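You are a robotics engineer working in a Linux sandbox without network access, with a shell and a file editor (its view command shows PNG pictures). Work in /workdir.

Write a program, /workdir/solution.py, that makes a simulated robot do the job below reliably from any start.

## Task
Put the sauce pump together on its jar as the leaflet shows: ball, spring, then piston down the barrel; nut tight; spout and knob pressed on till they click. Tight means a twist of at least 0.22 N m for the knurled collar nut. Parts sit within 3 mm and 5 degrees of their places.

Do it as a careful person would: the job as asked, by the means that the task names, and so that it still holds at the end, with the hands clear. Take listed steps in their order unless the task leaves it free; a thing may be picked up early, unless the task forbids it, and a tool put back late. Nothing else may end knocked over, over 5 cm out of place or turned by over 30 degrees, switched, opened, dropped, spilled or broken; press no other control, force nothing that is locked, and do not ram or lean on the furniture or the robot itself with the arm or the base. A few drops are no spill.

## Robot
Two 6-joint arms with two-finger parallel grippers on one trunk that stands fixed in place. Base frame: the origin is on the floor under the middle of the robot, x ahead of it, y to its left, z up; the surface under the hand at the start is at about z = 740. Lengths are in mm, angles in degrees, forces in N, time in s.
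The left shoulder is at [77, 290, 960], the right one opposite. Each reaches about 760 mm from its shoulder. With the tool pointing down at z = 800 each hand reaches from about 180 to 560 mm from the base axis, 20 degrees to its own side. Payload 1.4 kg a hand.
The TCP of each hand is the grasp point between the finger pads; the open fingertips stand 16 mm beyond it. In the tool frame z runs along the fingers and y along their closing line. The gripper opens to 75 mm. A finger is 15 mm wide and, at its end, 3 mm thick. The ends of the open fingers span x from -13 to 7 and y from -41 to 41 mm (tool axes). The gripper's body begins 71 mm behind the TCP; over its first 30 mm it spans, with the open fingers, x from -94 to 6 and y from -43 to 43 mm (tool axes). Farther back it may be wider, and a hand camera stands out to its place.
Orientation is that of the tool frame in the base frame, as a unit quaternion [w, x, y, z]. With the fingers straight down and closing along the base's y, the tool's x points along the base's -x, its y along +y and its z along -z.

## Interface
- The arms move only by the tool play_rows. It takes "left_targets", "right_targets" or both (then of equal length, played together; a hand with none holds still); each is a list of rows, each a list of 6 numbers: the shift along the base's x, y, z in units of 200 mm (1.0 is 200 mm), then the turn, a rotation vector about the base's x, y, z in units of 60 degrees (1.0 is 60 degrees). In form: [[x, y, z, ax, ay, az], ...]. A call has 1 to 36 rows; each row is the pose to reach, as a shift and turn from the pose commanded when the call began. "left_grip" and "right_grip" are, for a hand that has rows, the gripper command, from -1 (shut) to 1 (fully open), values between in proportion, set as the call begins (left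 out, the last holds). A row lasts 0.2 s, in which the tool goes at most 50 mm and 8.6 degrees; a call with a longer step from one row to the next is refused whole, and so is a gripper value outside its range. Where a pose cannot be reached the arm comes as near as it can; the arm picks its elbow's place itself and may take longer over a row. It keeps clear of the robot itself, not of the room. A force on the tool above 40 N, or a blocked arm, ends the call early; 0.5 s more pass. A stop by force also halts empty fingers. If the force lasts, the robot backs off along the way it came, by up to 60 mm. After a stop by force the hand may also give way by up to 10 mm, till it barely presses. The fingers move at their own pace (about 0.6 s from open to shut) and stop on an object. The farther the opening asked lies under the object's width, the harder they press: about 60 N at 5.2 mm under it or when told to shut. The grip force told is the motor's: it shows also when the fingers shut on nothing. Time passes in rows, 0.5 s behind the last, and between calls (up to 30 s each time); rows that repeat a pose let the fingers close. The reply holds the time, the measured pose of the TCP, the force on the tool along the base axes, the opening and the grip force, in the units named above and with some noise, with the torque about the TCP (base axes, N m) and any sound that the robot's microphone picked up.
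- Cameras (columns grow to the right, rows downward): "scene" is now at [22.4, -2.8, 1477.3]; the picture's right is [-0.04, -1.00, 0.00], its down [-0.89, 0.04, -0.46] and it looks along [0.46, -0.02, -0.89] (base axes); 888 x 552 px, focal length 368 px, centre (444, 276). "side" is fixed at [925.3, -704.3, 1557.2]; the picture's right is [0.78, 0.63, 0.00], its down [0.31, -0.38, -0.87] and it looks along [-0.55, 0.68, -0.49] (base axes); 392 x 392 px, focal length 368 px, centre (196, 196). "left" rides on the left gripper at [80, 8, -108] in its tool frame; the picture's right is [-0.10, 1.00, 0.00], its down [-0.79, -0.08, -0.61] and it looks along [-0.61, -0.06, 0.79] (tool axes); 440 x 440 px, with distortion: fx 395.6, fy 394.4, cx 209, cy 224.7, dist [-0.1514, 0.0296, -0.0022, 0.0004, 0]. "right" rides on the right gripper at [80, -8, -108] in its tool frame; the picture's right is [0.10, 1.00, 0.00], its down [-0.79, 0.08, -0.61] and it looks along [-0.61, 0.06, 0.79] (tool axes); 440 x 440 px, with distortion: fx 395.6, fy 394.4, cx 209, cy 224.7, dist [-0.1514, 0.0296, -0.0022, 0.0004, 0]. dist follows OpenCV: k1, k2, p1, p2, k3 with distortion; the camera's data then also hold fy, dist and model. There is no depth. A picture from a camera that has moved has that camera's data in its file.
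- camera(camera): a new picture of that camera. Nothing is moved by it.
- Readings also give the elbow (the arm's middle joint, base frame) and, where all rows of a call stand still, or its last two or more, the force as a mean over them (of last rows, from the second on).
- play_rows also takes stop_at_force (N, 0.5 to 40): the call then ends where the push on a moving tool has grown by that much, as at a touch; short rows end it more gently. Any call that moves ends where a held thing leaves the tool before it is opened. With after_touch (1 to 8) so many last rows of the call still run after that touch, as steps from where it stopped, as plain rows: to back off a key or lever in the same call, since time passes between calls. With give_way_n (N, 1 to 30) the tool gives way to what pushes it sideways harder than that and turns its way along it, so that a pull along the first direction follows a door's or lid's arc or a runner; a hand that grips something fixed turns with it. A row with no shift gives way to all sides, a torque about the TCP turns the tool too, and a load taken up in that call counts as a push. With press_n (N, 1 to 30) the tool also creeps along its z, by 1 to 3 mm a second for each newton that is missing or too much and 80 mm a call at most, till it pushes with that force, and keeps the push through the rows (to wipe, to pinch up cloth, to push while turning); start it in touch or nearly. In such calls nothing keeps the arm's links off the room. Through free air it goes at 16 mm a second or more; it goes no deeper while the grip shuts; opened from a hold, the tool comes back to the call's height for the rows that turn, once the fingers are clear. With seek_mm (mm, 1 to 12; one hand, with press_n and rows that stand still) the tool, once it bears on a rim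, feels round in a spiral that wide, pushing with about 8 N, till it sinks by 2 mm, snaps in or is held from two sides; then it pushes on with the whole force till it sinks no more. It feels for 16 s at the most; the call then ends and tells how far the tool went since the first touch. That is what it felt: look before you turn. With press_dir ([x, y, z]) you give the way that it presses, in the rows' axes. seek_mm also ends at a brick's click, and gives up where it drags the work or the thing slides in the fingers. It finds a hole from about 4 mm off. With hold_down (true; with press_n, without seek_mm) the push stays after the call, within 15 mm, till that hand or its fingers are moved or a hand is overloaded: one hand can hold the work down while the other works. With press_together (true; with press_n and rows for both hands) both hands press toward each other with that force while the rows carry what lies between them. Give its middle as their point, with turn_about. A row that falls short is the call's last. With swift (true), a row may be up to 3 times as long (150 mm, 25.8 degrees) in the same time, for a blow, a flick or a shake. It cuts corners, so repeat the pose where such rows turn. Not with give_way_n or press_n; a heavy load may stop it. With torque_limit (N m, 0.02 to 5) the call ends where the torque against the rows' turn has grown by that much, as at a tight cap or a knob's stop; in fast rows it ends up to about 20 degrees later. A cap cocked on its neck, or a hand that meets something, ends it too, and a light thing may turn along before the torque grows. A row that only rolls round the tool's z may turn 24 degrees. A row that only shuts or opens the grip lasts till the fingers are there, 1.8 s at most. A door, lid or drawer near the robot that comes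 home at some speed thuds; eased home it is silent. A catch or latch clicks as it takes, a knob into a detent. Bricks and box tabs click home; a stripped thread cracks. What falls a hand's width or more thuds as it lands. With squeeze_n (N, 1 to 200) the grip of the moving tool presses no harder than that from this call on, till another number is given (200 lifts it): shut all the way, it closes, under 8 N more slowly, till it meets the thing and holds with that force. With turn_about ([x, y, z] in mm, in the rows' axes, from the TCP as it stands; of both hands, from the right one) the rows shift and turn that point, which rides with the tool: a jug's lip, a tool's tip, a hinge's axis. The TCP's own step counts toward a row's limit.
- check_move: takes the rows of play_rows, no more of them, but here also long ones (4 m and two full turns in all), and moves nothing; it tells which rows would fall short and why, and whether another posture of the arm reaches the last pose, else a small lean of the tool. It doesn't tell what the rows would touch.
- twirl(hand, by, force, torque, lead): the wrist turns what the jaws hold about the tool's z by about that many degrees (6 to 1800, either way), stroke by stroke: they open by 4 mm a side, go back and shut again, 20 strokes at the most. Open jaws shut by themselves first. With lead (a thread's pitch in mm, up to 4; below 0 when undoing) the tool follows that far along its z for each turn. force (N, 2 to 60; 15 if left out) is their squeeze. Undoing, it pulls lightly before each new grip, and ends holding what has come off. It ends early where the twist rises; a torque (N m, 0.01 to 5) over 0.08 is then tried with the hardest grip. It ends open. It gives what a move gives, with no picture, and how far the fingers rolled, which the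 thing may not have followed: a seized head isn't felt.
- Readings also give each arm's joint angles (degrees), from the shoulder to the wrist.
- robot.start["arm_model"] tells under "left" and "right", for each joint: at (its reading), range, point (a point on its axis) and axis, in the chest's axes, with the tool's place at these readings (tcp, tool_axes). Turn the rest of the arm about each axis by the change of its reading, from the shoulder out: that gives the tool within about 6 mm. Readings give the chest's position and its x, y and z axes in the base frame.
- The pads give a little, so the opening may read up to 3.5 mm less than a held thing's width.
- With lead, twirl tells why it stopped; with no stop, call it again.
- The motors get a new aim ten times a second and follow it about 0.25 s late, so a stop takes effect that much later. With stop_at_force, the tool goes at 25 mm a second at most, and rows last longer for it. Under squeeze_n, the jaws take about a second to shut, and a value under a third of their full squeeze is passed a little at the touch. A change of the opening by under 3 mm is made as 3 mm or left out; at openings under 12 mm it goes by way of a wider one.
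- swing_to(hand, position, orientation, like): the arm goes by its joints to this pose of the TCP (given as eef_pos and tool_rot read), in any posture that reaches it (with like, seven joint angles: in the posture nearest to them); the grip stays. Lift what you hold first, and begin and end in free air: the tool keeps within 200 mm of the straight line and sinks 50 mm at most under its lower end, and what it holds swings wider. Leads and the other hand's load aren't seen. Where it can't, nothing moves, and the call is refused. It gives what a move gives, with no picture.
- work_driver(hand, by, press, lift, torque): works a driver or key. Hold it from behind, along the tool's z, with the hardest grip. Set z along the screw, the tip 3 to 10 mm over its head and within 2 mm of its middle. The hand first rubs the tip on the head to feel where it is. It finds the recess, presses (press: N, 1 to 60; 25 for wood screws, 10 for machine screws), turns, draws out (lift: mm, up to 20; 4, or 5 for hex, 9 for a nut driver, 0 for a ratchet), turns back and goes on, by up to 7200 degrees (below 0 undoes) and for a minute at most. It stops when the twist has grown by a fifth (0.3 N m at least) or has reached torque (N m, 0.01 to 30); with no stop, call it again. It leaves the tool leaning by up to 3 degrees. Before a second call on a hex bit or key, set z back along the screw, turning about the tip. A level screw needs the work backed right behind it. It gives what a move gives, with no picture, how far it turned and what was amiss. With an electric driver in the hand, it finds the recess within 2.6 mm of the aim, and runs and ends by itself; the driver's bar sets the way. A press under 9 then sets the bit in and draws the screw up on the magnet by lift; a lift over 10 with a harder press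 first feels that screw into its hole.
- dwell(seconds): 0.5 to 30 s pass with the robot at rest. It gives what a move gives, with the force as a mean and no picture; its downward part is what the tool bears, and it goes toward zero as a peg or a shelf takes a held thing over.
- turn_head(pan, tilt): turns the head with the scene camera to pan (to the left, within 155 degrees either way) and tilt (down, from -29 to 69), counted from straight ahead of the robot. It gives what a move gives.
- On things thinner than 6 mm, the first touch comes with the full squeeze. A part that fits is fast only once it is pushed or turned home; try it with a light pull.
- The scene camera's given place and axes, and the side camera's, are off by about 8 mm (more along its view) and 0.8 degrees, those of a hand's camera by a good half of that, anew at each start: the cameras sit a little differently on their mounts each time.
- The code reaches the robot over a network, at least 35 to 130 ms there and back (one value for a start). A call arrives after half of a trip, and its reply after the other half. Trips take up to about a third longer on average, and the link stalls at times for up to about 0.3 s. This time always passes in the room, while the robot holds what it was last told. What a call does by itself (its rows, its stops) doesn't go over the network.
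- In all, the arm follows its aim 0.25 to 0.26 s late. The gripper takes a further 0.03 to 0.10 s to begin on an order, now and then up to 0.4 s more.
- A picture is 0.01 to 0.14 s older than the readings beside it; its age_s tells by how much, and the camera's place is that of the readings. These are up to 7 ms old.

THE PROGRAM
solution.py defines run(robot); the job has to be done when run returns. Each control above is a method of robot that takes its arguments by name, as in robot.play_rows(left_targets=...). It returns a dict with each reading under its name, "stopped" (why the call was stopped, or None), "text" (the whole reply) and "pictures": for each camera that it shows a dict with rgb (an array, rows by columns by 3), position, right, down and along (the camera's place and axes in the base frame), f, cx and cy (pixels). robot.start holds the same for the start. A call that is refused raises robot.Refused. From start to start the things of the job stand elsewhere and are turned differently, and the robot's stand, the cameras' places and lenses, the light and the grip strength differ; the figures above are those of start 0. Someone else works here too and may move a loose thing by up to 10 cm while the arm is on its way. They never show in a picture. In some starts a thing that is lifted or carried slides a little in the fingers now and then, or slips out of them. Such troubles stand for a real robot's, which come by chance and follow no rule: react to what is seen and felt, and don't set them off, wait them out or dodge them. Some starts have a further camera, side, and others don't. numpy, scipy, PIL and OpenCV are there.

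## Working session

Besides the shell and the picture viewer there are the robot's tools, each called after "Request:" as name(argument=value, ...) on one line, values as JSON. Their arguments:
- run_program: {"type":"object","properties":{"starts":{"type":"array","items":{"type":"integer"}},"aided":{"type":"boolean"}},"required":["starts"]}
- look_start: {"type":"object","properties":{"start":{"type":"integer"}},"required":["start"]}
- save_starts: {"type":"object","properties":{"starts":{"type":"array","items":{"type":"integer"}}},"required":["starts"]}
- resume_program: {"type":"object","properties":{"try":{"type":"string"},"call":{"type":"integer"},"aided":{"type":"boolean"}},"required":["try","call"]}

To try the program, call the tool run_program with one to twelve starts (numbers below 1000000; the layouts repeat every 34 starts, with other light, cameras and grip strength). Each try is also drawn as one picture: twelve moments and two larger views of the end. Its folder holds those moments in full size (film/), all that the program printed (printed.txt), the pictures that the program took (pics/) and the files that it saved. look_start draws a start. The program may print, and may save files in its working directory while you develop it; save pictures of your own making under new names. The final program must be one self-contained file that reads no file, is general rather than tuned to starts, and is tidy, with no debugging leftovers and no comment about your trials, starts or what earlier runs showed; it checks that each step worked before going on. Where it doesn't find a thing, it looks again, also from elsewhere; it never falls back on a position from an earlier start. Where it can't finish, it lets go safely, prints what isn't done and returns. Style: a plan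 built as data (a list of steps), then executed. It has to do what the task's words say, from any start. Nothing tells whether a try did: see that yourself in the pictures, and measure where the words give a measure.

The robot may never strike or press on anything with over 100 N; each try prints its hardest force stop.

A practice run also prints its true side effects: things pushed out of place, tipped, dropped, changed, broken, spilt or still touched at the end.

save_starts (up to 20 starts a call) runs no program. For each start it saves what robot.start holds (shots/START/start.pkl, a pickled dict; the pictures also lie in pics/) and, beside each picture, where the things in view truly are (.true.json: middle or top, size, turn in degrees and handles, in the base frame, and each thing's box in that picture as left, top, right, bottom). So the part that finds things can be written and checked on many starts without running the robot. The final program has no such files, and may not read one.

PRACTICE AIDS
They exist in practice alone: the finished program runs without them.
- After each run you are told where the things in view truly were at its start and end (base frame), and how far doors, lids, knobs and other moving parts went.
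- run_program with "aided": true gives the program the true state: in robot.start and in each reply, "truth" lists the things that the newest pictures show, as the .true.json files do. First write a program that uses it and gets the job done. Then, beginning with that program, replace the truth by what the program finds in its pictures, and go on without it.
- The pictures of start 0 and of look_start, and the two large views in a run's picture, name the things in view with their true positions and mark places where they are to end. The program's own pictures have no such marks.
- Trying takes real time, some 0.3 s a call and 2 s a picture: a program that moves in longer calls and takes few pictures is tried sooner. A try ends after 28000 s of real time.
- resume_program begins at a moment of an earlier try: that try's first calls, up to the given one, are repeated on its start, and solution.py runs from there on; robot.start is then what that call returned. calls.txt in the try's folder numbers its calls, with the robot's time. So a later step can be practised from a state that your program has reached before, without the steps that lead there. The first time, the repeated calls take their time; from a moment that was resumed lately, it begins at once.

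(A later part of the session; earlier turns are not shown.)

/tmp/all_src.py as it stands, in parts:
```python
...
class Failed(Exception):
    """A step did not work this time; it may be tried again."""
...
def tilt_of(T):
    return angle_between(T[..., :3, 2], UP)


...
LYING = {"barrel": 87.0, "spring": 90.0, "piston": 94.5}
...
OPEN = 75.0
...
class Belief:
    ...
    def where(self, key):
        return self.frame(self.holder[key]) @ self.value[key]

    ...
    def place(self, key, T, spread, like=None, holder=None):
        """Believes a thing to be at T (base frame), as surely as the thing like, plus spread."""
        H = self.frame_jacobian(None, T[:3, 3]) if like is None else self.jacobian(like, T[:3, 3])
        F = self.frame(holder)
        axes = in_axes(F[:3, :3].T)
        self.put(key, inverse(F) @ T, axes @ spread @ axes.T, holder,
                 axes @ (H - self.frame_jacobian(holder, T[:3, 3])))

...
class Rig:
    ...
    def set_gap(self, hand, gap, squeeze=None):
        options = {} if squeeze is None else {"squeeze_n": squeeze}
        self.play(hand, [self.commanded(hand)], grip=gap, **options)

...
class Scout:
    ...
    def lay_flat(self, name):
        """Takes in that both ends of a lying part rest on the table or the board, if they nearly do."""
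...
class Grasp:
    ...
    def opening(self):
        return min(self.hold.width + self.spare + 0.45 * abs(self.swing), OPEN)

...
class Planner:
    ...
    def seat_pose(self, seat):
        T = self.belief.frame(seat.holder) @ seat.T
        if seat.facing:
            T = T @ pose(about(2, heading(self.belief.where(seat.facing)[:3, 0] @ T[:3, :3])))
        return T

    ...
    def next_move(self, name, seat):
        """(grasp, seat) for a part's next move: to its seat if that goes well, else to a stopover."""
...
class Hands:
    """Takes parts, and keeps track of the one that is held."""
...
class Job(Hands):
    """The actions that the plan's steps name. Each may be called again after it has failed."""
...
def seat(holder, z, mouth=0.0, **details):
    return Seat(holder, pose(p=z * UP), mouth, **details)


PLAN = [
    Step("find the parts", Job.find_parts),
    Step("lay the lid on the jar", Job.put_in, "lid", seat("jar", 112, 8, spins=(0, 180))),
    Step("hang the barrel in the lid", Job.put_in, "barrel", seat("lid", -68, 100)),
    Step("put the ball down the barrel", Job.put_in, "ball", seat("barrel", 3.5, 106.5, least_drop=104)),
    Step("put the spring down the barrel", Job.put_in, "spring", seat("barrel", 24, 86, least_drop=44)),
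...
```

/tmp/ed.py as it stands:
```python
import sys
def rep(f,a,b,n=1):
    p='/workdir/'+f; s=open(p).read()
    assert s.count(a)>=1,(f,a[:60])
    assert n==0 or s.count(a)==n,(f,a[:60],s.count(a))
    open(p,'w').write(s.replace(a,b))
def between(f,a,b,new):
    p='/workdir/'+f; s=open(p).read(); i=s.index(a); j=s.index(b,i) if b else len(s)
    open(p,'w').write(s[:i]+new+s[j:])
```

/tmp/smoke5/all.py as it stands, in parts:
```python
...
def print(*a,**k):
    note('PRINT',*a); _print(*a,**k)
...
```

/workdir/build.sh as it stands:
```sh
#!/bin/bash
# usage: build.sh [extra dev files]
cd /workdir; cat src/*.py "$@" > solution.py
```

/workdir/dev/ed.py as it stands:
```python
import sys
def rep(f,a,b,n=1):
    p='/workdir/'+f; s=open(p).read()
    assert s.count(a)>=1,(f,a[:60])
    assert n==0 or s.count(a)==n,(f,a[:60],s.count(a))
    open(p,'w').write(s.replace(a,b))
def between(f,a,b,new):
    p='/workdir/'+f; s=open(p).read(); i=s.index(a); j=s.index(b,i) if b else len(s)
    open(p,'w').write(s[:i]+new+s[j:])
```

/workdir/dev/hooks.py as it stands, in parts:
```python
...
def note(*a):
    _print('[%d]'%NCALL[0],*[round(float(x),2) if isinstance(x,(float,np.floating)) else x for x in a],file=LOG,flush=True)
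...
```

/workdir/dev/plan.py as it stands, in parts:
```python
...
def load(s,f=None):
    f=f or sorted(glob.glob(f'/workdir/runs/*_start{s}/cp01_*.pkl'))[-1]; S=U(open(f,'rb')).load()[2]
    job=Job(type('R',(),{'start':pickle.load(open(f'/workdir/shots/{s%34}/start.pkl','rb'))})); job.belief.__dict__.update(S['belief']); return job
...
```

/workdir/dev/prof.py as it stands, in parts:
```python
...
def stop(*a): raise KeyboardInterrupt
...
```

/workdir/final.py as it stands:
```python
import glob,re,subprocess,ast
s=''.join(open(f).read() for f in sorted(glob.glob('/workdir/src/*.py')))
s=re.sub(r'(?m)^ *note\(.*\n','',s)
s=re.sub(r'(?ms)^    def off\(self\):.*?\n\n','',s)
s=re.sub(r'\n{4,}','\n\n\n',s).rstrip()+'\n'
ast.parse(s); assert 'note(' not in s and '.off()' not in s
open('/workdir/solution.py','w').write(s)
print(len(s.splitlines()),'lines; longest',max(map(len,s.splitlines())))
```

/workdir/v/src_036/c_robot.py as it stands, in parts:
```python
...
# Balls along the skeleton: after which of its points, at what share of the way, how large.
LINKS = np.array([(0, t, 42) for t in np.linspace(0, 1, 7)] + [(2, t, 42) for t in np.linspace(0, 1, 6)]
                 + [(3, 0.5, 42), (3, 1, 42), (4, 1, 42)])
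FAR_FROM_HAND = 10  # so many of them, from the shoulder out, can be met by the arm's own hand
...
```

```bash
cd /workdir && cat > /tmp/e.py <<'EOF'
exec(open('/workdir/dev/ed.py').read())
rep('src/c_robot.py','''LINKS = np.array([(0, t, 42) for t in np.linspace(0, 1, 7)] + [(2, t, 42) for t in np.linspace(0, 1, 6)]
                 + [(3, 0.5, 42), (3, 1, 42), (4, 1, 42)])''','''LINKS = np.array([(0, 0, 50)] + [(0, t, 42) for t in np.arange(1, 7) / 6] + [(2, t, 42) for t in np.arange(6) / 5]
                 + [(3, 0.5, 42), (3, 1, 42), (4, 1, 42)])''')
EOF
python3 /tmp/e.py; cat > dev/planall.py <<'EOF'
# cheapest first move of every part in every surveyed layout
exec(open('/workdir/dev/plan.py').read().split("if __name__")[0])
from multiprocessing import Pool
files={}
for f in sorted(glob.glob('/workdir/runs/*_start*/cp01_*.pkl')):
    if int(f.split('runs/')[1][:3])>=25: files[int(f.split('start')[1].split('/')[0])%34]=f
def one(k):
    job=load(k,files[k]); b=job.belief; out='L%d'%k
    for st in PLAN[1:]:
        n=st.part
        if not n or st.action is Job.screw_tight: continue
        if n in LYING and abs(tilt_of(b.where(n))-90)<20: job.scout.lay_flat(n)
        out+=' %s'%n[:3]
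        for _ in range(4):
            try: g,stop=job.planner.next_move(n,st.seat)
            except Failed: out+=':FAIL'; break
            out+=':%.1f%s'%(g.cost,'C'*job.space.cramped)
            if stop.holder: break
            b.place(n,stop.T,np.eye(6))
        b.place(n,job.planner.seat_pose(st.seat),np.eye(6),st.seat.holder,st.seat.holder)
    return out
with Pool(2) as P:
    for o in P.imap(one,sorted(files)): print(o,flush=True)
EOF
time OMP_NUM_THREADS=1 timeout 560 python3 dev/planall.py
```

```text
L0 lid:0.8 bar:2.4 bal:1.4 spr:0.9 pis:1.0 bus:2.2 nut:1.0 spo:1.0 kno:2.4
L1 lid:0.4 bar:2.1 bal:1.0 spr:0.4 pis:0.4 bus:2.1 nut:1.5 spo:2.4 kno:3.6
L2 lid:0.4 bar:1.4 bal:0.3 spr:0.2 pis:0.1 bus:1.5 nut:0.4 spo:0.7 kno:1.4
L3 lid:0.4 bar:1.9 bal:0.8 spr:0.4 pis:0.4 bus:1.9 nut:0.4 spo:0.6:0.6 kno:1.9
L4 lid:0.4 bar:1.5 bal:0.5 spr:0.1 pis:0.4 bus:1.9 nut:2.5 spo:2.9 kno:1.7
L5 lid:0.7 bar:2.0 bal:1.3 spr:0.4 pis:1.1 bus:6.8 nut:1.8 spo:1.7 kno:1.9
L6 lid:0.7 bar:2.1 bal:1.3 spr:1.5 pis:0.7 bus:5.7 nut:1.1 spo:0.7:1.3 kno:2.0
L7 lid:0.5 bar:1.3 bal:0.4 spr:3.2 pis:0.1 bus:1.6 nut:0.4 spo:1.4 kno:2.4
L8 lid:0.5 bar:1.4 bal:0.5 spr:0.2 pis:0.4 bus:3.1 nut:1.9 spo:0.5:0.6 kno:2.7
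L9 lid:0.5 bar:1.4 bal:0.6 spr:2.3 pis:1.2 bus:1.8 nut:0.7 spo:1.0 kno:1.4
L10 lid:0.4 bar:1.5 bal:0.8 spr:0.4 pis:1.0 bus:1.8 nut:0.5 spo:3.2 kno:2.2
L11 lid:0.6 bar:2.2:4.1 bal:0.6 spr:0.3 pis:0.7 bus:1.8 nut:0.3 spo:0.4 kno:1.3
L13 lid:0.5 bar:2.0 bal:0.4 spr:0.1 pis:11.6:3.1 bus:2.5 nut:0.5 spo:1.0 kno:1.7
L14 lid:1.1 bar:2.4 bal:1.1 spr:0.9 pis:0.7 bus:2.4 nut:0.7 spo:1.2 kno:2.0
L15 lid:0.5 bar:1.6 bal:0.5 spr:0.2 pis:0.7 bus:1.8 nut:1.9 spo:0.5:1.1 kno:2.7
L16 lid:0.8 bar:2.1 bal:1.1 spr:0.4 pis:7.6:1.8 bus:2.5 nut:0.7 spo:0.4:1.5 kno:2.1
L18 lid:1.0 bar:2.4 bal:1.1 spr:4.4 pis:3.2:1.9 bus:1.8 nut:0.4 spo:1.4 kno:1.7
L20 lid:0.5 bar:2.1 bal:0.3 spr:0.1 pis:0.3 bus:2.2 nut:1.0 spo:0.7:0.7 kno:1.6
L22 lid:1.1 bar:2.1:3.0 bal:1.3 spr:0.9 pis:1.1 bus:2.5 nut:1.2 spo:2.1 kno:3.0
L23 lid:0.4 bar:1.5 bal:0.5 spr:0.1 pis:0.6 bus:4.0 nut:0.6 spo:3.8 kno:2.3
L25 lid:0.4 bar:2.1 bal:0.9 spr:0.6 pis:0.4 bus:2.4 nut:1.5 spo:2.5 kno:2.7
L26 lid:0.4 bar:1.9:3.8 bal:0.3 spr:0.2 pis:0.1 bus:2.5 nut:0.4 spo:1.0 kno:2.2
L27 lid:0.6 bar:1.6 bal:0.8 spr:0.8 pis:0.7 bus:2.7 nut:2.0 spo:0.4:0.5 kno:4.4
L29 lid:0.5 bar:1.7 bal:0.6 spr:1.8 pis:0.4 bus:1.8 nut:1.5 spo:1.2 kno:2.0
L30 lid:0.5 bar:1.5 bal:1.0 spr:1.1 pis:7.0:1.7 bus:2.7 nut:1.5 spo:0.9:1.2 kno:2.2
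L31 lid:0.7 bar:2.0 bal:0.9 spr:0.4 pis:0.4 bus:1.9 nut:0.4 spo:0.6 kno:1.7
L32 lid:1.0 bar:2.1 bal:1.1 spr:0.7 pis:8.9:1.7 bus:4.0 nut:0.7 spo:0.4:1.0 kno:1.8
L33 lid:0.4 bar:2.0 bal:0.2 spr:0.1 pis:2.6:2.7 bus:1.7 nut:0.7 spo:1.1 kno:2.0
real	8m58.350s
user	17m4.433s
sys	0m0.292s
```

```bash
cd /workdir && cat runs/0[23]*/printed.txt | sed 's/ row [0-9]*//' | cut -c1-110 | sort | uniq -c | sort -rn | head -50; grep -h "press " runs/036*/log.txt | grep -v "STEP\|PRINT" | cut -c1-90 | head -30
```

```text
     49 The pump is together.
     28 put the ball down the barrel: the fingers did not close on the ball
     12 slide the bush down the rod: no free way for the left arm
     12 screw the nut tight: the left arm was stopped: stopped in (left hand): the held thing left the tool; the comma
      7 slide the bush down the rod: no free way for the right arm
      7 screw the nut tight: the right arm was stopped: stopped in (right hand): the held thing left the tool; the com
      7 put the spring down the barrel: no grasp takes the spring to its place
      7 put the piston down the barrel: no grasp takes the piston to its place
      7 put the ball down the barrel: no grasp takes the ball to its place
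      7 find the parts: no free way for the right arm
      5 put the ball down the barrel: the ball was not heard to land
      5 press the spout on, over the label: no free way for the left arm
      5 CRASH
      4 not done: put the ball down the barrel; put the spring down the barrel; put the piston down the barrel; slide 
      3 stopped early
      3 slide the bush down the rod: the bush is not where it was
      3 not done: from slide the bush down the rod
      3 lay the lid on the jar: the lid is not where it was
      2 slide the bush down the rod: the left arm was stopped: out of reach
      2 right joints allow a turn about the tool's z of: [120.0, -120.0]
      2 put the spring down the barrel: the spring is not where it was
      2 press the spout on, over the label: the spout did not go into its place
      2 press the knob on: the right arm was stopped: stopped in (right hand): the arm was blocked; the commanded pose
      2 not done: from screw the nut tight
      2 left_finger_gap: 20.0
      2 lay the lid on the jar: the left arm was stopped: stopped in (left hand): the held thing left the tool; the co
      2 head pan, tilt: [-2.4, 62.6]
      2 hang the barrel in the lid: the left arm was stopped: stopped in (left hand): the held thing left the tool; th
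      2 hang the barrel in the lid: the left arm was stopped: out of reach
      2 find the parts: the spring was not found
      2 Traceback (most recent call last):
      2 5 everyis in reach
      2 330
      2 220
      2 20 everyis in reach
      2 2 everyis in reach
      2 15 everyis in reach
      2 10 everyis in reach
      2 0 everyis in reach
      2   File "<frozen runpy>", line 88, in _run_code
      2   File "<frozen runpy>", line 203, in _run_module_as_main
      1 while stopping: no free way for the right arm
      1 while stopping: no free way for the left arm
      1 up only stopped in (right hand): the arm was blocked ( [-3.8 -2.1  3. ] [ 602.3 -126.   762.8] [176.7  28.4]
      1 up only  [ 0.7 -0.5 26.2] [ 512.4 -151.5  759.9]
      1 touch stopped in (right hand): the force on the tool changed by as much as was asked; the commanded pose now l
      1 touch None [601.7, -125.5, 762.6]
      1 touch None [521.5, -150.0, 770.1]
[442] press 10 [ 1.5  0.2  0.2 -0.3  0.1 -0. ] [-2.2 -1.9  1.9]
[443] press 14 [ 0.9  0.  -0.3 -0.5  0.3  0.1] [-7.6 -6.1  0.4]
[444] press 18 [ 1.1  0.5 -0.8 -0.3  0.1 -0.1] [3.3 2.5 3.2]
[484] press 10 [ -0.3  -0.8  -1.   -0.1   0.1 156.2] [1.8 2.6 5.1]
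[485] press 14 [  0.1  -1.   -0.8  -0.    0.2 156.2] [5.1 4.1 6.5]
[486] press 18 [  1.9  -1.5  -2.1  -0.6   0.4 156.1] [3.3 3.8 5.6]
[483] press 10 [-0.8  0.2 -0.5  0.1 -0.   0. ] [-5.5  2.5  2.6]
[484] press 14 [-0.6  0.4 -0.1  0.2 -0.1  0. ] [-1.8  0.6  4.5]
[485] press 18 [-2.3  0.9 -1.6  0.6 -0.2  0. ] [-3.1  1.8  3.2]
[536] press 10 [ -0.5   0.4  -1.2   0.2   0.  -59.9] [-4.7  2.9  1.7]
[537] press 14 [ -0.8   0.5  -1.3   0.2   0.  -60. ] [-5.3  2.9  0.5]
[538] press 18 [ -1.    0.3  -2.3   0.2   0.1 -60. ] [-1.3  1.5  1.7]
[444] press 10 [ 0.5 -0.1 -0.  -0.1  0.  -0. ] [ 4.5 -3.7  7.1]
[445] press 14 [ 0.8 -0.6 -0.2 -0.3  0.1  0.2] [-5.1  5.2  0.3]
[446] press 18 [ 0.6 -0.3  0.2 -0.3 -0.1  0.2] [ 5.  -3.   4.1]
[447] press 22 [ 1.  -0.3 -1.3 -0.3  0.1  0.2] [-3.8  3.9 -0.4]
[494] press 10 [ -1.1  -0.6  -0.5   0.    0.5 144.2] [ 3.3 -0.8  4.9]
[495] press 14 [ -1.3  -0.9  -1.   -0.    0.4 144.2] [-3.1  1.1  0.9]
[496] press 18 [ -0.6  -1.3  -2.2   0.    0.5 144.1] [-1.5  0.2  0.8]
[439] press 10 [ 1.1 -0.4 -0.3 -0.3 -0.   0.1] [-4.2  3.6 -0.1]
[440] press 14 [ 1.1 -0.6  0.2 -0.1  0.1 -0. ] [ 6.2 -4.3  6.2]
[441] press 18 [ 1.2 -0.5 -1.5 -0.7 -0.1 -0. ] [-5.8  3.6  0.7]
[483] press 10 [  0.5   0.6  -1.   -0.1  -0.  -95.9] [-0.1  1.   3.7]
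[484] press 14 [  0.4   0.7  -1.1  -0.1  -0.3 -96. ] [-6.7 -6.3 -1. ]
[485] press 18 [  0.5   0.4  -0.8  -0.1  -0.4 -95.9] [2.6 1.3 5.2]
[486] press 22 [ -0.    0.4  -2.1  -0.   -0.4 -96. ] [1.5 2.6 6.1]
[486] press 10 [ 0.6  0.7  0.9 -0.2 -0.1  0.2] [-4.3  5.   0.4]
[487] press 14 [ 0.7  0.8  1.1 -0.1 -0.   0.2] [ 0.2 -0.3  4.2]
[488] press 18 [ 1.   1.1 -0.2 -0.2 -0.2  0.2] [-2.4  2.6  0.3]
[535] press 10 [-0.6  0.4  0.2  0.3 -0.2  0. ] [2.2 3.5 4.7]
```

```bash
cd /workdir && grep -E "left the tool|slipped|blocked|not where" runs/0[23]*/printed.txt | grep -v "screw the nut" | sed 's/stopped in row.*hand): //; s/; the commanded.*//' | cut -c1-150; python3 final.py; cp solution.py v/fallback_final.py; ./build.sh dev/hooks.py; timeout 500 python3 dev/smoke.py 5 $PWD/runs/032_start175/cp01_*.pkl 2>&1 | tail -1
```

```text
runs/021_start2/printed.txt:press the spout on, over the label: the spout is not where it was
runs/025_start33/printed.txt:put the piston down the barrel: the piston is not where it was
runs/025_start7/printed.txt:put the spring down the barrel: the spring is not where it was
runs/026_start118/printed.txt:lay the lid on the jar: the lid is not where it was
runs/026_start120/printed.txt:lay the lid on the jar: the lid is not where it was
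runs/026_start120/printed.txt:put the spring down the barrel: the right arm was stopped: the held thing left the tool
runs/026_start124/printed.txt:press the knob on: the right arm was stopped: the arm was blocked
runs/026_start124/printed.txt:press the knob on: the right arm was stopped: the arm was blocked
runs/026_start132/printed.txt:lay the lid on the jar: the lid is not where it was
runs/026_start132/printed.txt:put the spring down the barrel: the spring is not where it was
runs/029_start0/printed.txt:step 122 rows 1+4 the arm was blocked ( [-1.8 -0.9  1.2] [ 604.5 -125.3  765.2] [129.  21.]
runs/029_start0/printed.txt:ramp150 rows 7+8 the arm was blocked  [-4.  -2.   3.6] [ 602.3 -126.   762.9] [176.8  28.5]
runs/029_start0/printed.txt:up only the arm was blocked ( [-3.8 -2.1  3. ] [ 602.3 -126.   762.8] [176.7  28.4]
runs/030_start141/printed.txt:hang the barrel in the lid: the left arm was stopped: the held thing left the tool
runs/030_start158/printed.txt:hang the barrel in the lid: the right arm was stopped: the arm was blocked
runs/032_start175/printed.txt:slide the bush down the rod: the bush is not where it was
runs/032_start176/printed.txt:slide the bush down the rod: the bush is not where it was
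runs/036_start209/printed.txt:slide the bush down the rod: the bush is not where it was
runs/037_start216/printed.txt:set the nut on the lid's neck: the nut is not where it was
runs/037_start225/printed.txt:lay the lid on the jar: the left arm was stopped: the held thing left the tool
runs/037_start225/printed.txt:hang the barrel in the lid: the left arm was stopped: the held thing left the tool
runs/037_start244/printed.txt:lay the lid on the jar: the left arm was stopped: the held thing left the tool
3044 lines; longest 116
The pump is together.
```

```bash
cd /workdir && for d in 030_start141 026_start120; do grep -v " pic " runs/$d/log.txt | grep -B5 -A8 "REPLY.*left the tool" | cut -c1-170 | head -16; echo; done; python3 - <<'EOF'
import glob,json
for d in ('225','244'):
    L=open(f'/workdir/runs/037_start{d}/calls.txt').read().splitlines(); print(d,' '.join(l.split()[0]+':'+l.split()[3][:4] for l in L[36:135]))
EOF
```

```text
[129] TRUTH lid [389.0, -40.0, 878.0] [862.0, 894.0] yaw -14.0 tilt 0 belief [389.5 -40.5 878.3] 862.35 -13.68 0.26
[129] #### STEP 2 hang the barrel in the lid t 269.4 real 422
[130] == barrel left 2.04 lean 28.0 w 42 to lid
[139] at grasp barrel [-0.3  0.6 -0.7  0.1  0.2  0. ]
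[140] gap 40.2 41.0
[141] REPLY play_rows stopped in row 5 (left hand): the held thing left the tool; the commanded pose is now the measured one stopped in row 5 (left hand): the held thing 
[141] PRINT hang the barrel in the lid: the left arm was stopped: stopped in row 5 (left hand): the held thing left the tool; the commanded pose is now the measured one
[152] find barrel 4 0.72: 0.84/0.83/1.00
[155] sure barrel [479.  312.2 804.9] 0.02
[155] == barrel left 2.04 lean 28.0 w 42 to lid
[164] at grasp barrel [-0.1 -0.5 -0.7 -0.3 -0.1 -0.2]
[165] gap 39.8 40.1
[167] load left 0.8 0.8
[167] in hand [-1.4  0.3  0.2 -0.4 -0.4 -0.1] 39.8

[200] == spring left 4.63 lean 46.0 w 23 to barrel
[214] at grasp spring [-0.5 -0.2  0.2  0.3  0.3 -0.1]
[215] gap 22.5 15.2
[217] load left 0.64 0.61
[217] in hand [ 2.7 -0.2  2.  -0.1  0.9 -0.7] 22.5
[219] REPLY play_rows stopped in row 1 (left hand): the held thing left the tool; the commanded pose is now the measured one stopped in row 1 (left hand): the held thing 
[219] PRINT put the spring down the barrel: the right arm was stopped: stopped in row 1 (left hand): the held thing left the tool; the commanded pose is now the measured 
[232] find spring 4 0.83: 0.84/0.98/1.00
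[236] find spring 4 0.87: 0.90/0.96/1.00
[240] sure spring [669.7  81.9 751.4] 89.83
[240] == spring left 4.12 lean 46.0 w 23 to barrel
[250] at grasp spring [-0.  -0.1 -0.5 -0.   0.3 -0.2]
[251] gap 22.5 14.8
[253] load left 0.4 0.51

225 37:chec 38:play 39:came 40:came 41:chec 42:play 43:play 44:came 45:play 46:came 47:play 48:play 49:play 50:play 51:play 52:play 53:play 54:came 55:chec 56:play 57:came 58:came 59:chec 60:play 61:came 62:chec 63:play 64:play 65:came 66:play 67:came 68:play 69:play 70:play 71:came 72:chec 73:play 74:play 75:chec 76:play 77:play 78:came 79:came 80:play 81:play 82:play 83:play 84:play 85:came 86:came 87:play 88:play 89:play 90:play 91:came 92:came 93:came 94:chec 95:play 96:play 97:play 98:came 99:play 100:came 101:play 102:play 103:play 104:play 105:play 106:play 107:play 108:came 109:chec 110:play 111:chec 112:play 113:play 114:came 115:came 116:chec 117:play 118:came 119:chec 120:play 121:play 122:came 123:play 124:came 125:play 126:play 127:play 128:came 129:chec 130:play 131:play 132:chec 133:play 134:play 135:came
244 37:chec 38:play 39:came 40:chec 41:play 42:came 43:chec 44:play 45:came 46:chec 47:play 48:came 49:came 50:chec 51:play 52:play 53:came 54:play 55:came 56:play 57:play 58:play 59:came 60:chec 61:play 62:play 63:play 64:play 65:play 66:came 67:chec 68:play 69:came 70:came 71:chec 72:play 73:play 74:came 75:chec 76:play 77:play 78:came 79:chec 80:play 81:play 82:came 83:play 84:came 85:play 86:play 87:play 88:came 89:chec 90:play 91:play 92:play 93:came 94:came 95:play 96:play 97:play 98:play 99:play 100:came 101:came 102:play 103:play 104:play 105:play 106:came 107:came 108:came 109:chec 110:play 111:play 112:play 113:came 114:play 115:came 116:play 117:play 118:play 119:play 120:came 121:chec 122:play 123:play 124:chec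 125:play 126:play 127:came 128:came 129:play 130:play 131:play 132:play 133:play 134:came 135:came
```

```bash
cd /workdir && cat > dev/p14.py <<'EOF'
# fault injection: parts fall during their first lift
LIMIT=520
_pick=Hands.pick; DROP=[None]
def pick(s,name,grasp,lift):
    if DROP[0] is None:
        k=int(abs(TRUTH['jar']['centre'][0])+abs(TRUTH['jar']['centre'][1]))%2
        DROP[0]={'spout'}|({'ball','piston','nut'} if k else {'spring','bush','knob'}); note('WILL DROP',DROP[0])
    if name not in DROP[0]: return _pick(s,name,grasp,lift)
    _rise=s.rig.rise
    def rise(hand,height,*a,**k):
        del s.rig.rise; DROP[0].discard(name); _rise(hand,24); o=s.rig.opening[hand]; s.rig.set_gap(hand,min(grasp.hold.width+12,OPEN)); s.rig.opening[hand]=o
        note('DROPPED',name); raise Failed('INJECTED drop')
    s.rig.rise=rise
    try: _pick(s,name,grasp,lift)
    finally: s.rig.__dict__.pop('rise',None)
Hands.pick=pick
EOF
./build.sh dev/hooks.py dev/p14.py
```

```text
(no output)
```

Request:
run_program(starts=[253,263,267,269,238,239,240,248], aided=true)

```text
start 253: the program ran to its end; ended at 1176 s after 645 calls; force stops 0; side effects: none; picture: runs/040_start253/film.png
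truly, at the start (base frame, mm): sauce pump jar middle [430.0, 116.0, 810.0], turned 180.0 degrees; pump lid middle [376.0, 522.0, 766.0], turned -169.0 degrees; pump barrel middle [221.0, 226.0, 805.0], turned 39.0 degrees; steel valve ball middle [260.0, 306.0, 772.0], turned -87.0 degrees; pump spring middle [483.0, 318.0, 782.0], turned 108.0 degrees; pump piston middle [471.0, -68.0, 793.0], turned 145.0 degrees; yellow guide bush middle [317.0, 285.0, 762.0], turned -151.0 degrees; knurled collar nut middle [221.0, -133.0, 765.0], turned -143.0 degrees; pump spout middle [419.0, -169.0, 779.0], turned -67.0 degrees; brown pump knob middle [457.0, -230.0, 760.0], turned -87.0 degrees; green pump board middle [349.0, 151.0, 759.0], turned -87.0 degrees
truly, at the end (base frame, mm): sauce pump jar middle [430.0, 116.0, 810.0], turned 180.0 degrees; pump lid middle [430.0, 116.0, 878.0], turned 179.0 degrees; pump barrel middle [429.0, 116.0, 849.0], turned -2.0 degrees; pump spring middle [429.0, 116.0, 850.0], turned 70.0 degrees; pump piston middle [430.0, 116.0, 925.0], turned 152.0 degrees; yellow guide bush middle [430.0, 116.0, 910.0], turned -149.0 degrees; knurled collar nut middle [430.0, 116.0, 898.0], turned -25.0 degrees; pump spout middle [430.0, 158.0, 971.0], turned 180.0 degrees; brown pump knob middle [430.0, 116.0, 993.0], turned -34.0 degrees
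put the spring down the barrel: INJECTED drop
slide the bush down the rod: INJECTED drop
press the spout on, over the label: INJECTED drop
press the knob on: INJECTED drop
The pump is together.

start 263: the program ran to its end; ended at 1183 s after 660 calls; force stops 0; side effects: none; picture: runs/040_start263/film.png
truly, at the start (base frame, mm): sauce pump jar middle [466.0, 106.0, 810.0], turned -98.0 degrees; pump lid middle [435.0, 422.0, 766.0], turned -73.0 degrees; pump barrel middle [434.0, -87.0, 805.0], turned -84.0 degrees; steel valve ball middle [316.0, 198.0, 772.0], turned -87.0 degrees; pump spring middle [262.0, 283.0, 782.0], turned 142.0 degrees; pump piston middle [317.0, -156.0, 793.0], turned 164.0 degrees; yellow guide bush middle [536.0, -18.0, 762.0], turned -179.0 degrees; knurled collar nut middle [538.0, -188.0, 765.0], turned -87.0 degrees; pump spout middle [469.0, -279.0, 779.0], turned -67.0 degrees; brown pump knob middle [363.0, -268.0, 760.0], turned 22.0 degrees; green pump board middle [403.0, 42.0, 759.0], turned -87.0 degrees
truly, at the end (base frame, mm): sauce pump jar middle [466.0, 106.0, 810.0], turned -98.0 degrees; pump lid middle [467.0, 106.0, 878.0], turned -99.0 degrees; pump barrel middle [467.0, 107.0, 849.0], turned -59.0 degrees; pump spring middle [467.0, 108.0, 850.0], turned 60.0 degrees; pump piston middle [467.0, 106.0, 925.0], turned -159.0 degrees; yellow guide bush middle [467.0, 107.0, 910.0], turned -160.0 degrees; knurled collar nut middle [467.0, 106.0, 898.0], turned -87.0 degrees; pump spout middle [426.0, 112.0, 971.0], turned -98.0 degrees; brown pump knob middle [467.0, 106.0, 993.0], turned 86.0 degrees
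put the spring down the barrel: INJECTED drop
slide the bush down the rod: INJECTED drop
set the nut on the lid's neck: the nut is not where it was
press the spout on, over the label: INJECTED drop
press the knob on: INJECTED drop
The pump is together.

start 267: the program ran to its end; ended at 1200 s after 644 calls; force stops 0; side effects: none; picture: runs/040_start267/film.png
truly, at the start (base frame, mm): sauce pump jar middle [386.0, 19.0, 810.0], turned 38.0 degrees; pump lid middle [452.0, 335.0, 766.0], turned 60.0 degrees; pump barrel middle [203.0, 188.0, 805.0], turned 140.0 degrees; steel valve ball middle [268.0, 230.0, 772.0], turned -89.0 degrees; pump spring middle [200.0, 82.0, 782.0], turned 15.0 degrees; pump piston middle [495.0, 105.0, 793.0], turned -71.0 degrees; yellow guide bush middle [320.0, 223.0, 762.0], turned 93.0 degrees; knurled collar nut middle [233.0, -211.0, 765.0], turned -61.0 degrees; pump spout middle [403.0, -253.0, 779.0], turned -69.0 degrees; brown pump knob middle [451.0, -320.0, 760.0], turned 96.0 degrees; green pump board middle [349.0, 71.0, 759.0], turned -89.0 degrees
truly, at the end (base frame, mm): sauce pump jar middle [385.0, 19.0, 810.0], turned 38.0 degrees; pump lid middle [385.0, 19.0, 878.0], turned 37.0 degrees; pump barrel middle [386.0, 20.0, 849.0], turned 147.0 degrees; pump spring middle [386.0, 20.0, 850.0], turned 57.0 degrees; pump piston middle [386.0, 20.0, 925.0], turned -113.0 degrees; yellow guide bush middle [386.0, 20.0, 910.0], turned 63.0 degrees; knurled collar nut middle [385.0, 19.0, 898.0], turned 53.0 degrees; pump spout middle [412.0, -14.0, 971.0], turned 37.0 degrees; brown pump knob middle [386.0, 20.0, 993.0], turned 140.0 degrees
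put the ball down the barrel: INJECTED drop
put the piston down the barrel: INJECTED drop
set the nut on the lid's neck: INJECTED drop
press the spout on, over the label: INJECTED drop
The pump is together.

start 269: the program ran to its end; ended at 1239 s after 681 calls; force stops 0; side effects: none; picture: runs/040_start269/film.png
truly, at the start (base frame, mm): sauce pump jar middle [356.0, -47.0, 810.0], turned -66.0 degrees; pump lid middle [506.0, 276.0, 766.0], turned 51.0 degrees; pump barrel middle [278.0, 206.0, 805.0], turned 120.0 degrees; steel valve ball middle [327.0, 147.0, 772.0], turned -89.0 degrees; pump spring middle [353.0, 272.0, 782.0], turned -16.0 degrees; pump piston middle [510.0, -130.0, 793.0], turned 165.0 degrees; yellow guide bush middle [394.0, 149.0, 762.0], turned -81.0 degrees; knurled collar nut middle [348.0, -298.0, 765.0], turned -77.0 degrees; pump spout middle [467.0, -335.0, 779.0], turned -69.0 degrees; brown pump knob middle [420.0, -241.0, 760.0], turned -16.0 degrees; green pump board middle [410.0, -11.0, 759.0], turned -89.0 degrees
truly, at the end (base frame, mm): sauce pump jar middle [356.0, -47.0, 810.0], turned -66.0 degrees; pump lid middle [356.0, -47.0, 878.0], turned -67.0 degrees; pump barrel middle [356.0, -46.0, 849.0], turned 94.0 degrees; pump spring middle [356.0, -46.0, 850.0], turned -64.0 degrees; pump piston middle [356.0, -46.0, 926.0], turned -164.0 degrees; yellow guide bush middle [355.0, -47.0, 910.0], turned -108.0 degrees; knurled collar nut middle [356.0, -47.0, 898.0], turned -78.0 degrees; pump spout middle [317.0, -64.0, 971.0], turned -66.0 degrees; brown pump knob middle [355.0, -47.0, 993.0], turned 8.0 degrees
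put the ball down the barrel: INJECTED drop
put the ball down the barrel: the fingers did not close on the ball
put the piston down the barrel: INJECTED drop
set the nut on the lid's neck: INJECTED drop
press the spout on, over the label: INJECTED drop
press the spout on, over the label: the spout is not where it was
The pump is together.

start 238: the program ran to its end; ended at 1368 s after 690 calls; force stops 0; side effects: none; picture: runs/040_start238/film.png
truly, at the start (base frame, mm): sauce pump jar middle [465.0, -15.0, 810.0], turned -85.0 degrees; pump lid middle [518.0, 331.0, 766.0], turned 149.0 degrees; pump barrel middle [362.0, 383.0, 805.0], turned 107.0 degrees; steel valve ball middle [308.0, 215.0, 772.0], turned -90.0 degrees; pump spring middle [249.0, 255.0, 782.0], turned 58.0 degrees; pump piston middle [512.0, 127.0, 793.0], turned 74.0 degrees; yellow guide bush middle [426.0, -142.0, 762.0], turned 41.0 degrees; knurled collar nut middle [269.0, -189.0, 765.0], turned -61.0 degrees; pump spout middle [440.0, -269.0, 779.0], turned -70.0 degrees; brown pump knob middle [257.0, -352.0, 760.0], turned -46.0 degrees; green pump board middle [389.0, 55.0, 759.0], turned -90.0 degrees
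truly, at the end (base frame, mm): sauce pump jar middle [465.0, -15.0, 810.0], turned -85.0 degrees; pump lid middle [465.0, -15.0, 878.0], turned 94.0 degrees; pump barrel middle [465.0, -16.0, 849.0], turned 63.0 degrees; pump spring middle [465.0, -16.0, 850.0], turned 98.0 degrees; pump piston middle [465.0, -16.0, 925.0], turned 60.0 degrees; yellow guide bush middle [465.0, -16.0, 910.0], turned 83.0 degrees; knurled collar nut middle [465.0, -15.0, 898.0], turned -104.0 degrees; pump spout middle [423.0, -19.0, 971.0], turned -85.0 degrees; brown pump knob middle [465.0, -16.0, 993.0], turned -78.0 degrees
put the spring down the barrel: INJECTED drop
slide the bush down the rod: INJECTED drop
press the spout on, over the label: INJECTED drop
press the spout on, over the label: the spout is not where it was
press the knob on: INJECTED drop
The pump is together.

start 239: the program ran to its end; ended at 1129 s after 624 calls; force stops 0; side effects: none; picture: runs/040_start239/film.png
truly, at the start (base frame, mm): sauce pump jar middle [494.0, 118.0, 810.0], turned -20.0 degrees; pump lid middle [382.0, 474.0, 766.0], turned 40.0 degrees; pump barrel middle [531.0, 254.0, 805.0], turned -53.0 degrees; steel valve ball middle [309.0, 260.0, 772.0], turned -87.0 degrees; pump spring middle [280.0, 64.0, 782.0], turned 38.0 degrees; pump piston middle [371.0, 225.0, 793.0], turned -99.0 degrees; yellow guide bush middle [278.0, -59.0, 762.0], turned 31.0 degrees; knurled collar nut middle [291.0, -289.0, 765.0], turned 108.0 degrees; pump spout middle [462.0, -218.0, 779.0], turned -67.0 degrees; brown pump knob middle [510.0, -284.0, 760.0], turned -28.0 degrees; green pump board middle [397.0, 104.0, 759.0], turned -87.0 degrees
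truly, at the end (base frame, mm): sauce pump jar middle [494.0, 118.0, 810.0], turned -20.0 degrees; pump lid middle [494.0, 118.0, 878.0], turned -21.0 degrees; pump barrel middle [495.0, 118.0, 849.0], turned -79.0 degrees; pump spring middle [495.0, 118.0, 850.0], turned 33.0 degrees; pump piston middle [495.0, 118.0, 925.0], turned -112.0 degrees; yellow guide bush middle [495.0, 118.0, 910.0], turned 78.0 degrees; knurled collar nut middle [494.0, 118.0, 898.0], turned 144.0 degrees; pump spout middle [480.0, 79.0, 971.0], turned -21.0 degrees; brown pump knob middle [495.0, 118.0, 993.0], turned -6.0 degrees
put the spring down the barrel: INJECTED drop
slide the bush down the rod: INJECTED drop
press the spout on, over the label: INJECTED drop
press the knob on: INJECTED drop
The pump is together.

start 240: the program ran to its end; ended at 1178 s after 681 calls; force stops 0; side effects: none; picture: runs/040_start240/film.png
truly, at the start (base frame, mm): sauce pump jar middle [298.0, 121.0, 810.0], turned -17.0 degrees; pump lid middle [478.0, 456.0, 766.0], turned -99.0 degrees; pump barrel middle [220.0, 304.0, 805.0], turned -90.0 degrees; steel valve ball middle [278.0, 283.0, 772.0], turned -87.0 degrees; pump spring middle [328.0, 328.0, 782.0], turned -166.0 degrees; pump piston middle [373.0, -1.0, 793.0], turned 114.0 degrees; yellow guide bush middle [475.0, 149.0, 762.0], turned 178.0 degrees; knurled collar nut middle [257.0, -120.0, 765.0], turned 65.0 degrees; pump spout middle [431.0, -195.0, 779.0], turned -67.0 degrees; brown pump knob middle [335.0, -111.0, 760.0], turned -151.0 degrees; green pump board middle [365.0, 127.0, 759.0], turned -87.0 degrees; sauce pump leaflet middle [718.0, 399.0, 873.0], turned -77.0 degrees
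truly, at the end (base frame, mm): sauce pump jar middle [298.0, 121.0, 810.0], turned -17.0 degrees; pump lid middle [298.0, 121.0, 878.0], turned 163.0 degrees; pump barrel middle [298.0, 120.0, 849.0], turned -162.0 degrees; pump spring middle [297.0, 120.0, 850.0], turned 145.0 degrees; pump piston middle [297.0, 121.0, 925.0], turned 104.0 degrees; yellow guide bush middle [298.0, 121.0, 910.0], turned -179.0 degrees; knurled collar nut middle [298.0, 121.0, 898.0], turned 104.0 degrees; pump spout middle [285.0, 80.0, 971.0], turned -17.0 degrees; brown pump knob middle [297.0, 121.0, 993.0], turned -126.0 degrees
put the ball down the barrel: INJECTED drop
put the ball down the barrel: the fingers did not close on the ball
put the ball down the barrel: the fingers did not close on the ball
put the ball down the barrel: no free way for the left arm
put the ball down the barrel: the fingers did not close on the ball
put the ball down the barrel: the fingers did not close on the ball
put the piston down the barrel: INJECTED drop
set the nut on the lid's neck: INJECTED drop
press the spout on, over the label: INJECTED drop
The pump is together.

start 248: the program ran to its end; ended at 1015 s after 599 calls; force stops 0; side effects: none; picture: runs/040_start248/film.png
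truly, at the start (base frame, mm): sauce pump jar middle [437.0, 51.0, 810.0], turned -137.0 degrees; pump lid middle [544.0, 403.0, 766.0], turned 71.0 degrees; pump barrel middle [552.0, 197.0, 805.0], turned 128.0 degrees; steel valve ball middle [355.0, 264.0, 772.0], turned -89.0 degrees; pump spring middle [303.0, 171.0, 782.0], turned 85.0 degrees; pump piston middle [580.0, -50.0, 793.0], turned -77.0 degrees; yellow guide bush middle [563.0, 117.0, 762.0], turned 176.0 degrees; knurled collar nut middle [370.0, -161.0, 765.0], turned 89.0 degrees; pump spout middle [494.0, -218.0, 779.0], turned -69.0 degrees; brown pump knob middle [326.0, -289.0, 760.0], turned -79.0 degrees; green pump board middle [438.0, 105.0, 759.0], turned -89.0 degrees
truly, at the end (base frame, mm): sauce pump jar middle [437.0, 51.0, 810.0], turned -137.0 degrees; pump lid middle [437.0, 51.0, 878.0], turned 42.0 degrees; pump barrel middle [437.0, 51.0, 849.0], turned 103.0 degrees; pump spring middle [437.0, 50.0, 850.0], turned 61.0 degrees; pump piston middle [437.0, 51.0, 925.0], turned -66.0 degrees; yellow guide bush middle [437.0, 51.0, 910.0], turned -172.0 degrees; knurled collar nut middle [437.0, 51.0, 898.0], turned 103.0 degrees; pump spout middle [409.0, 82.0, 971.0], turned -138.0 degrees; brown pump knob middle [437.0, 51.0, 993.0], turned -18.0 degrees
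put the spring down the barrel: INJECTED drop
slide the bush down the rod: INJECTED drop
press the spout on, over the label: INJECTED drop
press the knob on: INJECTED drop
The pump is together.
```

```bash
cd /workdir && ls && wc -l src/*.py && grep -n "STEP" runs/040_start240/log.txt | head -40
```

```text
build.sh
dev
final.py
log.txt
montage.py
pics
runs
shots
solution.py
src
start0
tr.py
v
   214 src/a_math.py
   207 src/b_shapes.py
    63 src/c_parts.py
   130 src/c_robot.py
   360 src/d_vision.py
   178 src/e_belief.py
   153 src/f_rig.py
   166 src/g_space.py
   174 src/h_eyes.py
   216 src/h_find.py
   259 src/h_scout.py
   370 src/i_grasp.py
   399 src/j_hands.py
   180 src/k_job.py
  3069 total
1:[0] #### STEP 0 find the parts t 0.0 real 0
65:[49] #### STEP 1 lay the lid on the jar t 86.4 real 114
96:[81] #### STEP 2 hang the barrel in the lid t 137.3 real 184
145:[130] #### STEP 3 put the ball down the barrel t 223.2 real 283
246:[286] #### STEP 4 put the spring down the barrel t 494.4 real 599
276:[324] #### STEP 5 put the piston down the barrel t 552.5 real 682
324:[385] #### STEP 6 slide the bush down the rod t 645.4 real 780
358:[419] #### STEP 7 set the nut on the lid's neck t 697.0 real 848
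416:[493] #### STEP 8 screw the nut tight t 824.8 real 968
437:[566] #### STEP 9 press the spout on, over the label t 989.4 real 1183
486:[628] #### STEP 10 press the knob on t 1084.0 real 1308
521:[674] #### STEP 11 take the hands away t 1164.8 real 1402
```

```bash
cd /workdir && cat src/k_job.py
```

```text
# ---------------------------------------------------------------- the job

ATTEMPTS = 8
MISHAPS = (Failed, ValueError, LookupError)  # the latter two when a picture leaves nothing to work with


@dataclass(frozen=True)
class Step:
    text: str
    action: object
    part: str = None
    seat: Seat = None


class Job(Hands):
    """The actions that the plan's steps name. Each may be called again after it has failed."""

    def __init__(self, robot):
        super().__init__(robot)
        self.pressing = None
        self.let_fall = set()  # parts that have left the fingers over the barrel

    def find_parts(self, step):
        if "jar" in self.eyes.sure and abs(self.scout.label) > 0.1:
            self.scout.review(PARTS)
        else:
            self.scout.survey()

    def plan_move(self, name, seat):
        """A part that no grasp seems to suit has to be looked at again."""
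        try:
            return self.planner.next_move(name, seat)
        except Failed:
            self.eyes.sure.discard(name)
            raise

    def fetch(self, name, seat):
        """Gets a part into a hand that can put it into its seat, setting it down between if need be."""
        for _ in range(5):
            stop = seat
            self.scout.review([part for part in PARTS if part not in self.fitted and not self.held])
            if self.held is None:
                grasp, stop = self.plan_move(name, seat)
                note("==", name, grasp.hand, grasp.cost, "lean", angle_between(grasp.T[:3, 2], -UP), "w", grasp.hold.width, "to", stop.holder)
                X = self.in_seat(name, seat)
                inside = norm(X[:2, 3]) < 20 and X[2, 3] > -10
                self.pick(name, grasp, max(APPROACH[-1], inside * (seat.mouth + 14 - X[2, 3])))
            stop = self.planner.next_stop(name, self.grasp, seat, stop)
            if stop is seat:
                for part in self.fitted:
                    self.belief.loosen(part, spread_of(0.25, 0.05, 0.3, 0.2))
                return Fitting(self, seat)
            self.put_aside(stop)
        raise Failed(f"the {name} cannot be taken in a way that suits its place")

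    def put_aside(self, stop):
        fitting = Fitting(self, stop)
        fitting.set_down()
        fitting.release()
        self.scout.recheck(fitting.name, fitting.hand)

    def fell_into_place(self, name, seat):
        """Looks for a part that was lost over its seat; tells whether it has got there by itself."""
        if self.held or name in self.eyes.sure:
            return False
        X = self.in_seat(name, seat) if name in self.belief.value else None
        over_seat = X is not None and norm(X[:2, 3]) < 12
        if name in HIDDEN and (over_seat or name in self.let_fall):
            self.let_fall.add(name)
            return not self.scout.search(name)
        if not over_seat:
            return False
        T = self.planner.seat_pose(seat) @ pose(about(2, heading(X[:3, 0])))
        return self.scout.find_over(name, T, seat.holder, seat.mouth + 10) and self.sits(name, seat)

    def put_in(self, step):
        if not self.fell_into_place(step.part, step.seat):
            fitting = self.fetch(step.part, step.seat)
            fitting.insert()
            fitting.release()
            if step.part in HIDDEN:
                fitting.verify_fall()
            else:
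                fitting.verify()
        self.fitted[step.part] = step.seat

    def press_on(self, step):
        if step.part not in self.fitted:
            self.fell_into_place(step.part, step.seat)
            self.pressing = self.fetch(step.part, step.seat)
            self.pressing.insert(spare=4.5)
            if not self.pressing.press_till_click():
                raise Failed(f"the {step.part} did not click")
            self.fitted[step.part] = step.seat
            self.pressing.ease_off()
        if self.held:
            self.pressing.release()
        try:
            if step.seat.facing:
                self.pressing.straighten()
            else:
                self.pressing.verify()
        except Failed as why:
            print(f"the {step.part} has clicked, though {why}")
            self.eyes.sure.add(step.part)

    def screw_tight(self, step):
        screwing = Screwing(self, step.part, step.seat)
        screwing.approach()
        for _ in range(int(1700 / screwing.span) + 2):
            if screwing.stroke() > TIGHT:
                break
        else:
            raise Failed(f"the {step.part} did not come tight")
        self.rig.rise(screwing.hand, 24)
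        note("tight", screwing.height())
        if screwing.height() > 2.5:
            raise Failed(f"the {step.part} has jammed before its end")
        self.fitted[step.part] = step.seat

    def clear_hands(self, step):
        for hand in BASES:
            self.space.park(hand)

    def give_up(self):
        """Puts down what is held, if that can be done, and takes the hands away."""
        for action in (self.free_hands, self.put_down_anywhere, lambda: self.clear_hands(None)):
            try:
                action()
            except MISHAPS as why:
                print(f"while stopping: {why}")

    def put_down_anywhere(self):
        if self.held:
            self.put_aside(self.planner.next_stop(self.held, self.grasp, None, None))


def seat(holder, z, mouth=0.0, **details):
    return Seat(holder, pose(p=z * UP), mouth, **details)


PLAN = [
    Step("find the parts", Job.find_parts),
    Step("lay the lid on the jar", Job.put_in, "lid", seat("jar", 112, 8, spins=(0, 180))),
    Step("hang the barrel in the lid", Job.put_in, "barrel", seat("lid", -68, 100)),
    Step("put the ball down the barrel", Job.put_in, "ball", seat("barrel", 3.5, 106.5, least_drop=104)),
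    Step("put the spring down the barrel", Job.put_in, "spring", seat("barrel", 24, 86, least_drop=44)),
    Step("put the piston down the barrel", Job.put_in, "piston", seat("barrel", 88, 22)),
    Step("slide the bush down the rod", Job.put_in, "bush", seat("barrel", 103.8, 71, guide="piston")),
    Step("set the nut on the lid's neck", Job.put_in, "nut", seat("lid", 29.5, 77.5, guide="piston")),
    Step("screw the nut tight", Job.screw_tight, "nut", seat("lid", 20.5)),
    Step("press the spout on, over the label", Job.press_on, "spout",
         seat("piston", 72.8, 14.2, spins=(0,), facing="jar")),
    Step("press the knob on", Job.press_on, "knob", seat("spout", 27.9, 8)),
    Step("take the hands away", Job.clear_hands),
]


def carry_out(job, step):
    """Tries a step until it works; tells whether it did."""
    for attempt in range(ATTEMPTS):
        try:
            if attempt:
                job.free_hands()
            step.action(job, step)
            return True
        except MISHAPS as why:
            note("TRACE", "" if isinstance(why, Failed) else traceback.format_exc()[-900:])
            print(f"{step.text}: {why}")
    return False


def run(robot):
    job = Job(robot)
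    for number, step in enumerate(PLAN):
        if not carry_out(job, step):
            job.give_up()
            print("not done: " + "; ".join(left.text for left in PLAN[number:]))
            return
    print("The pump is together.")
```

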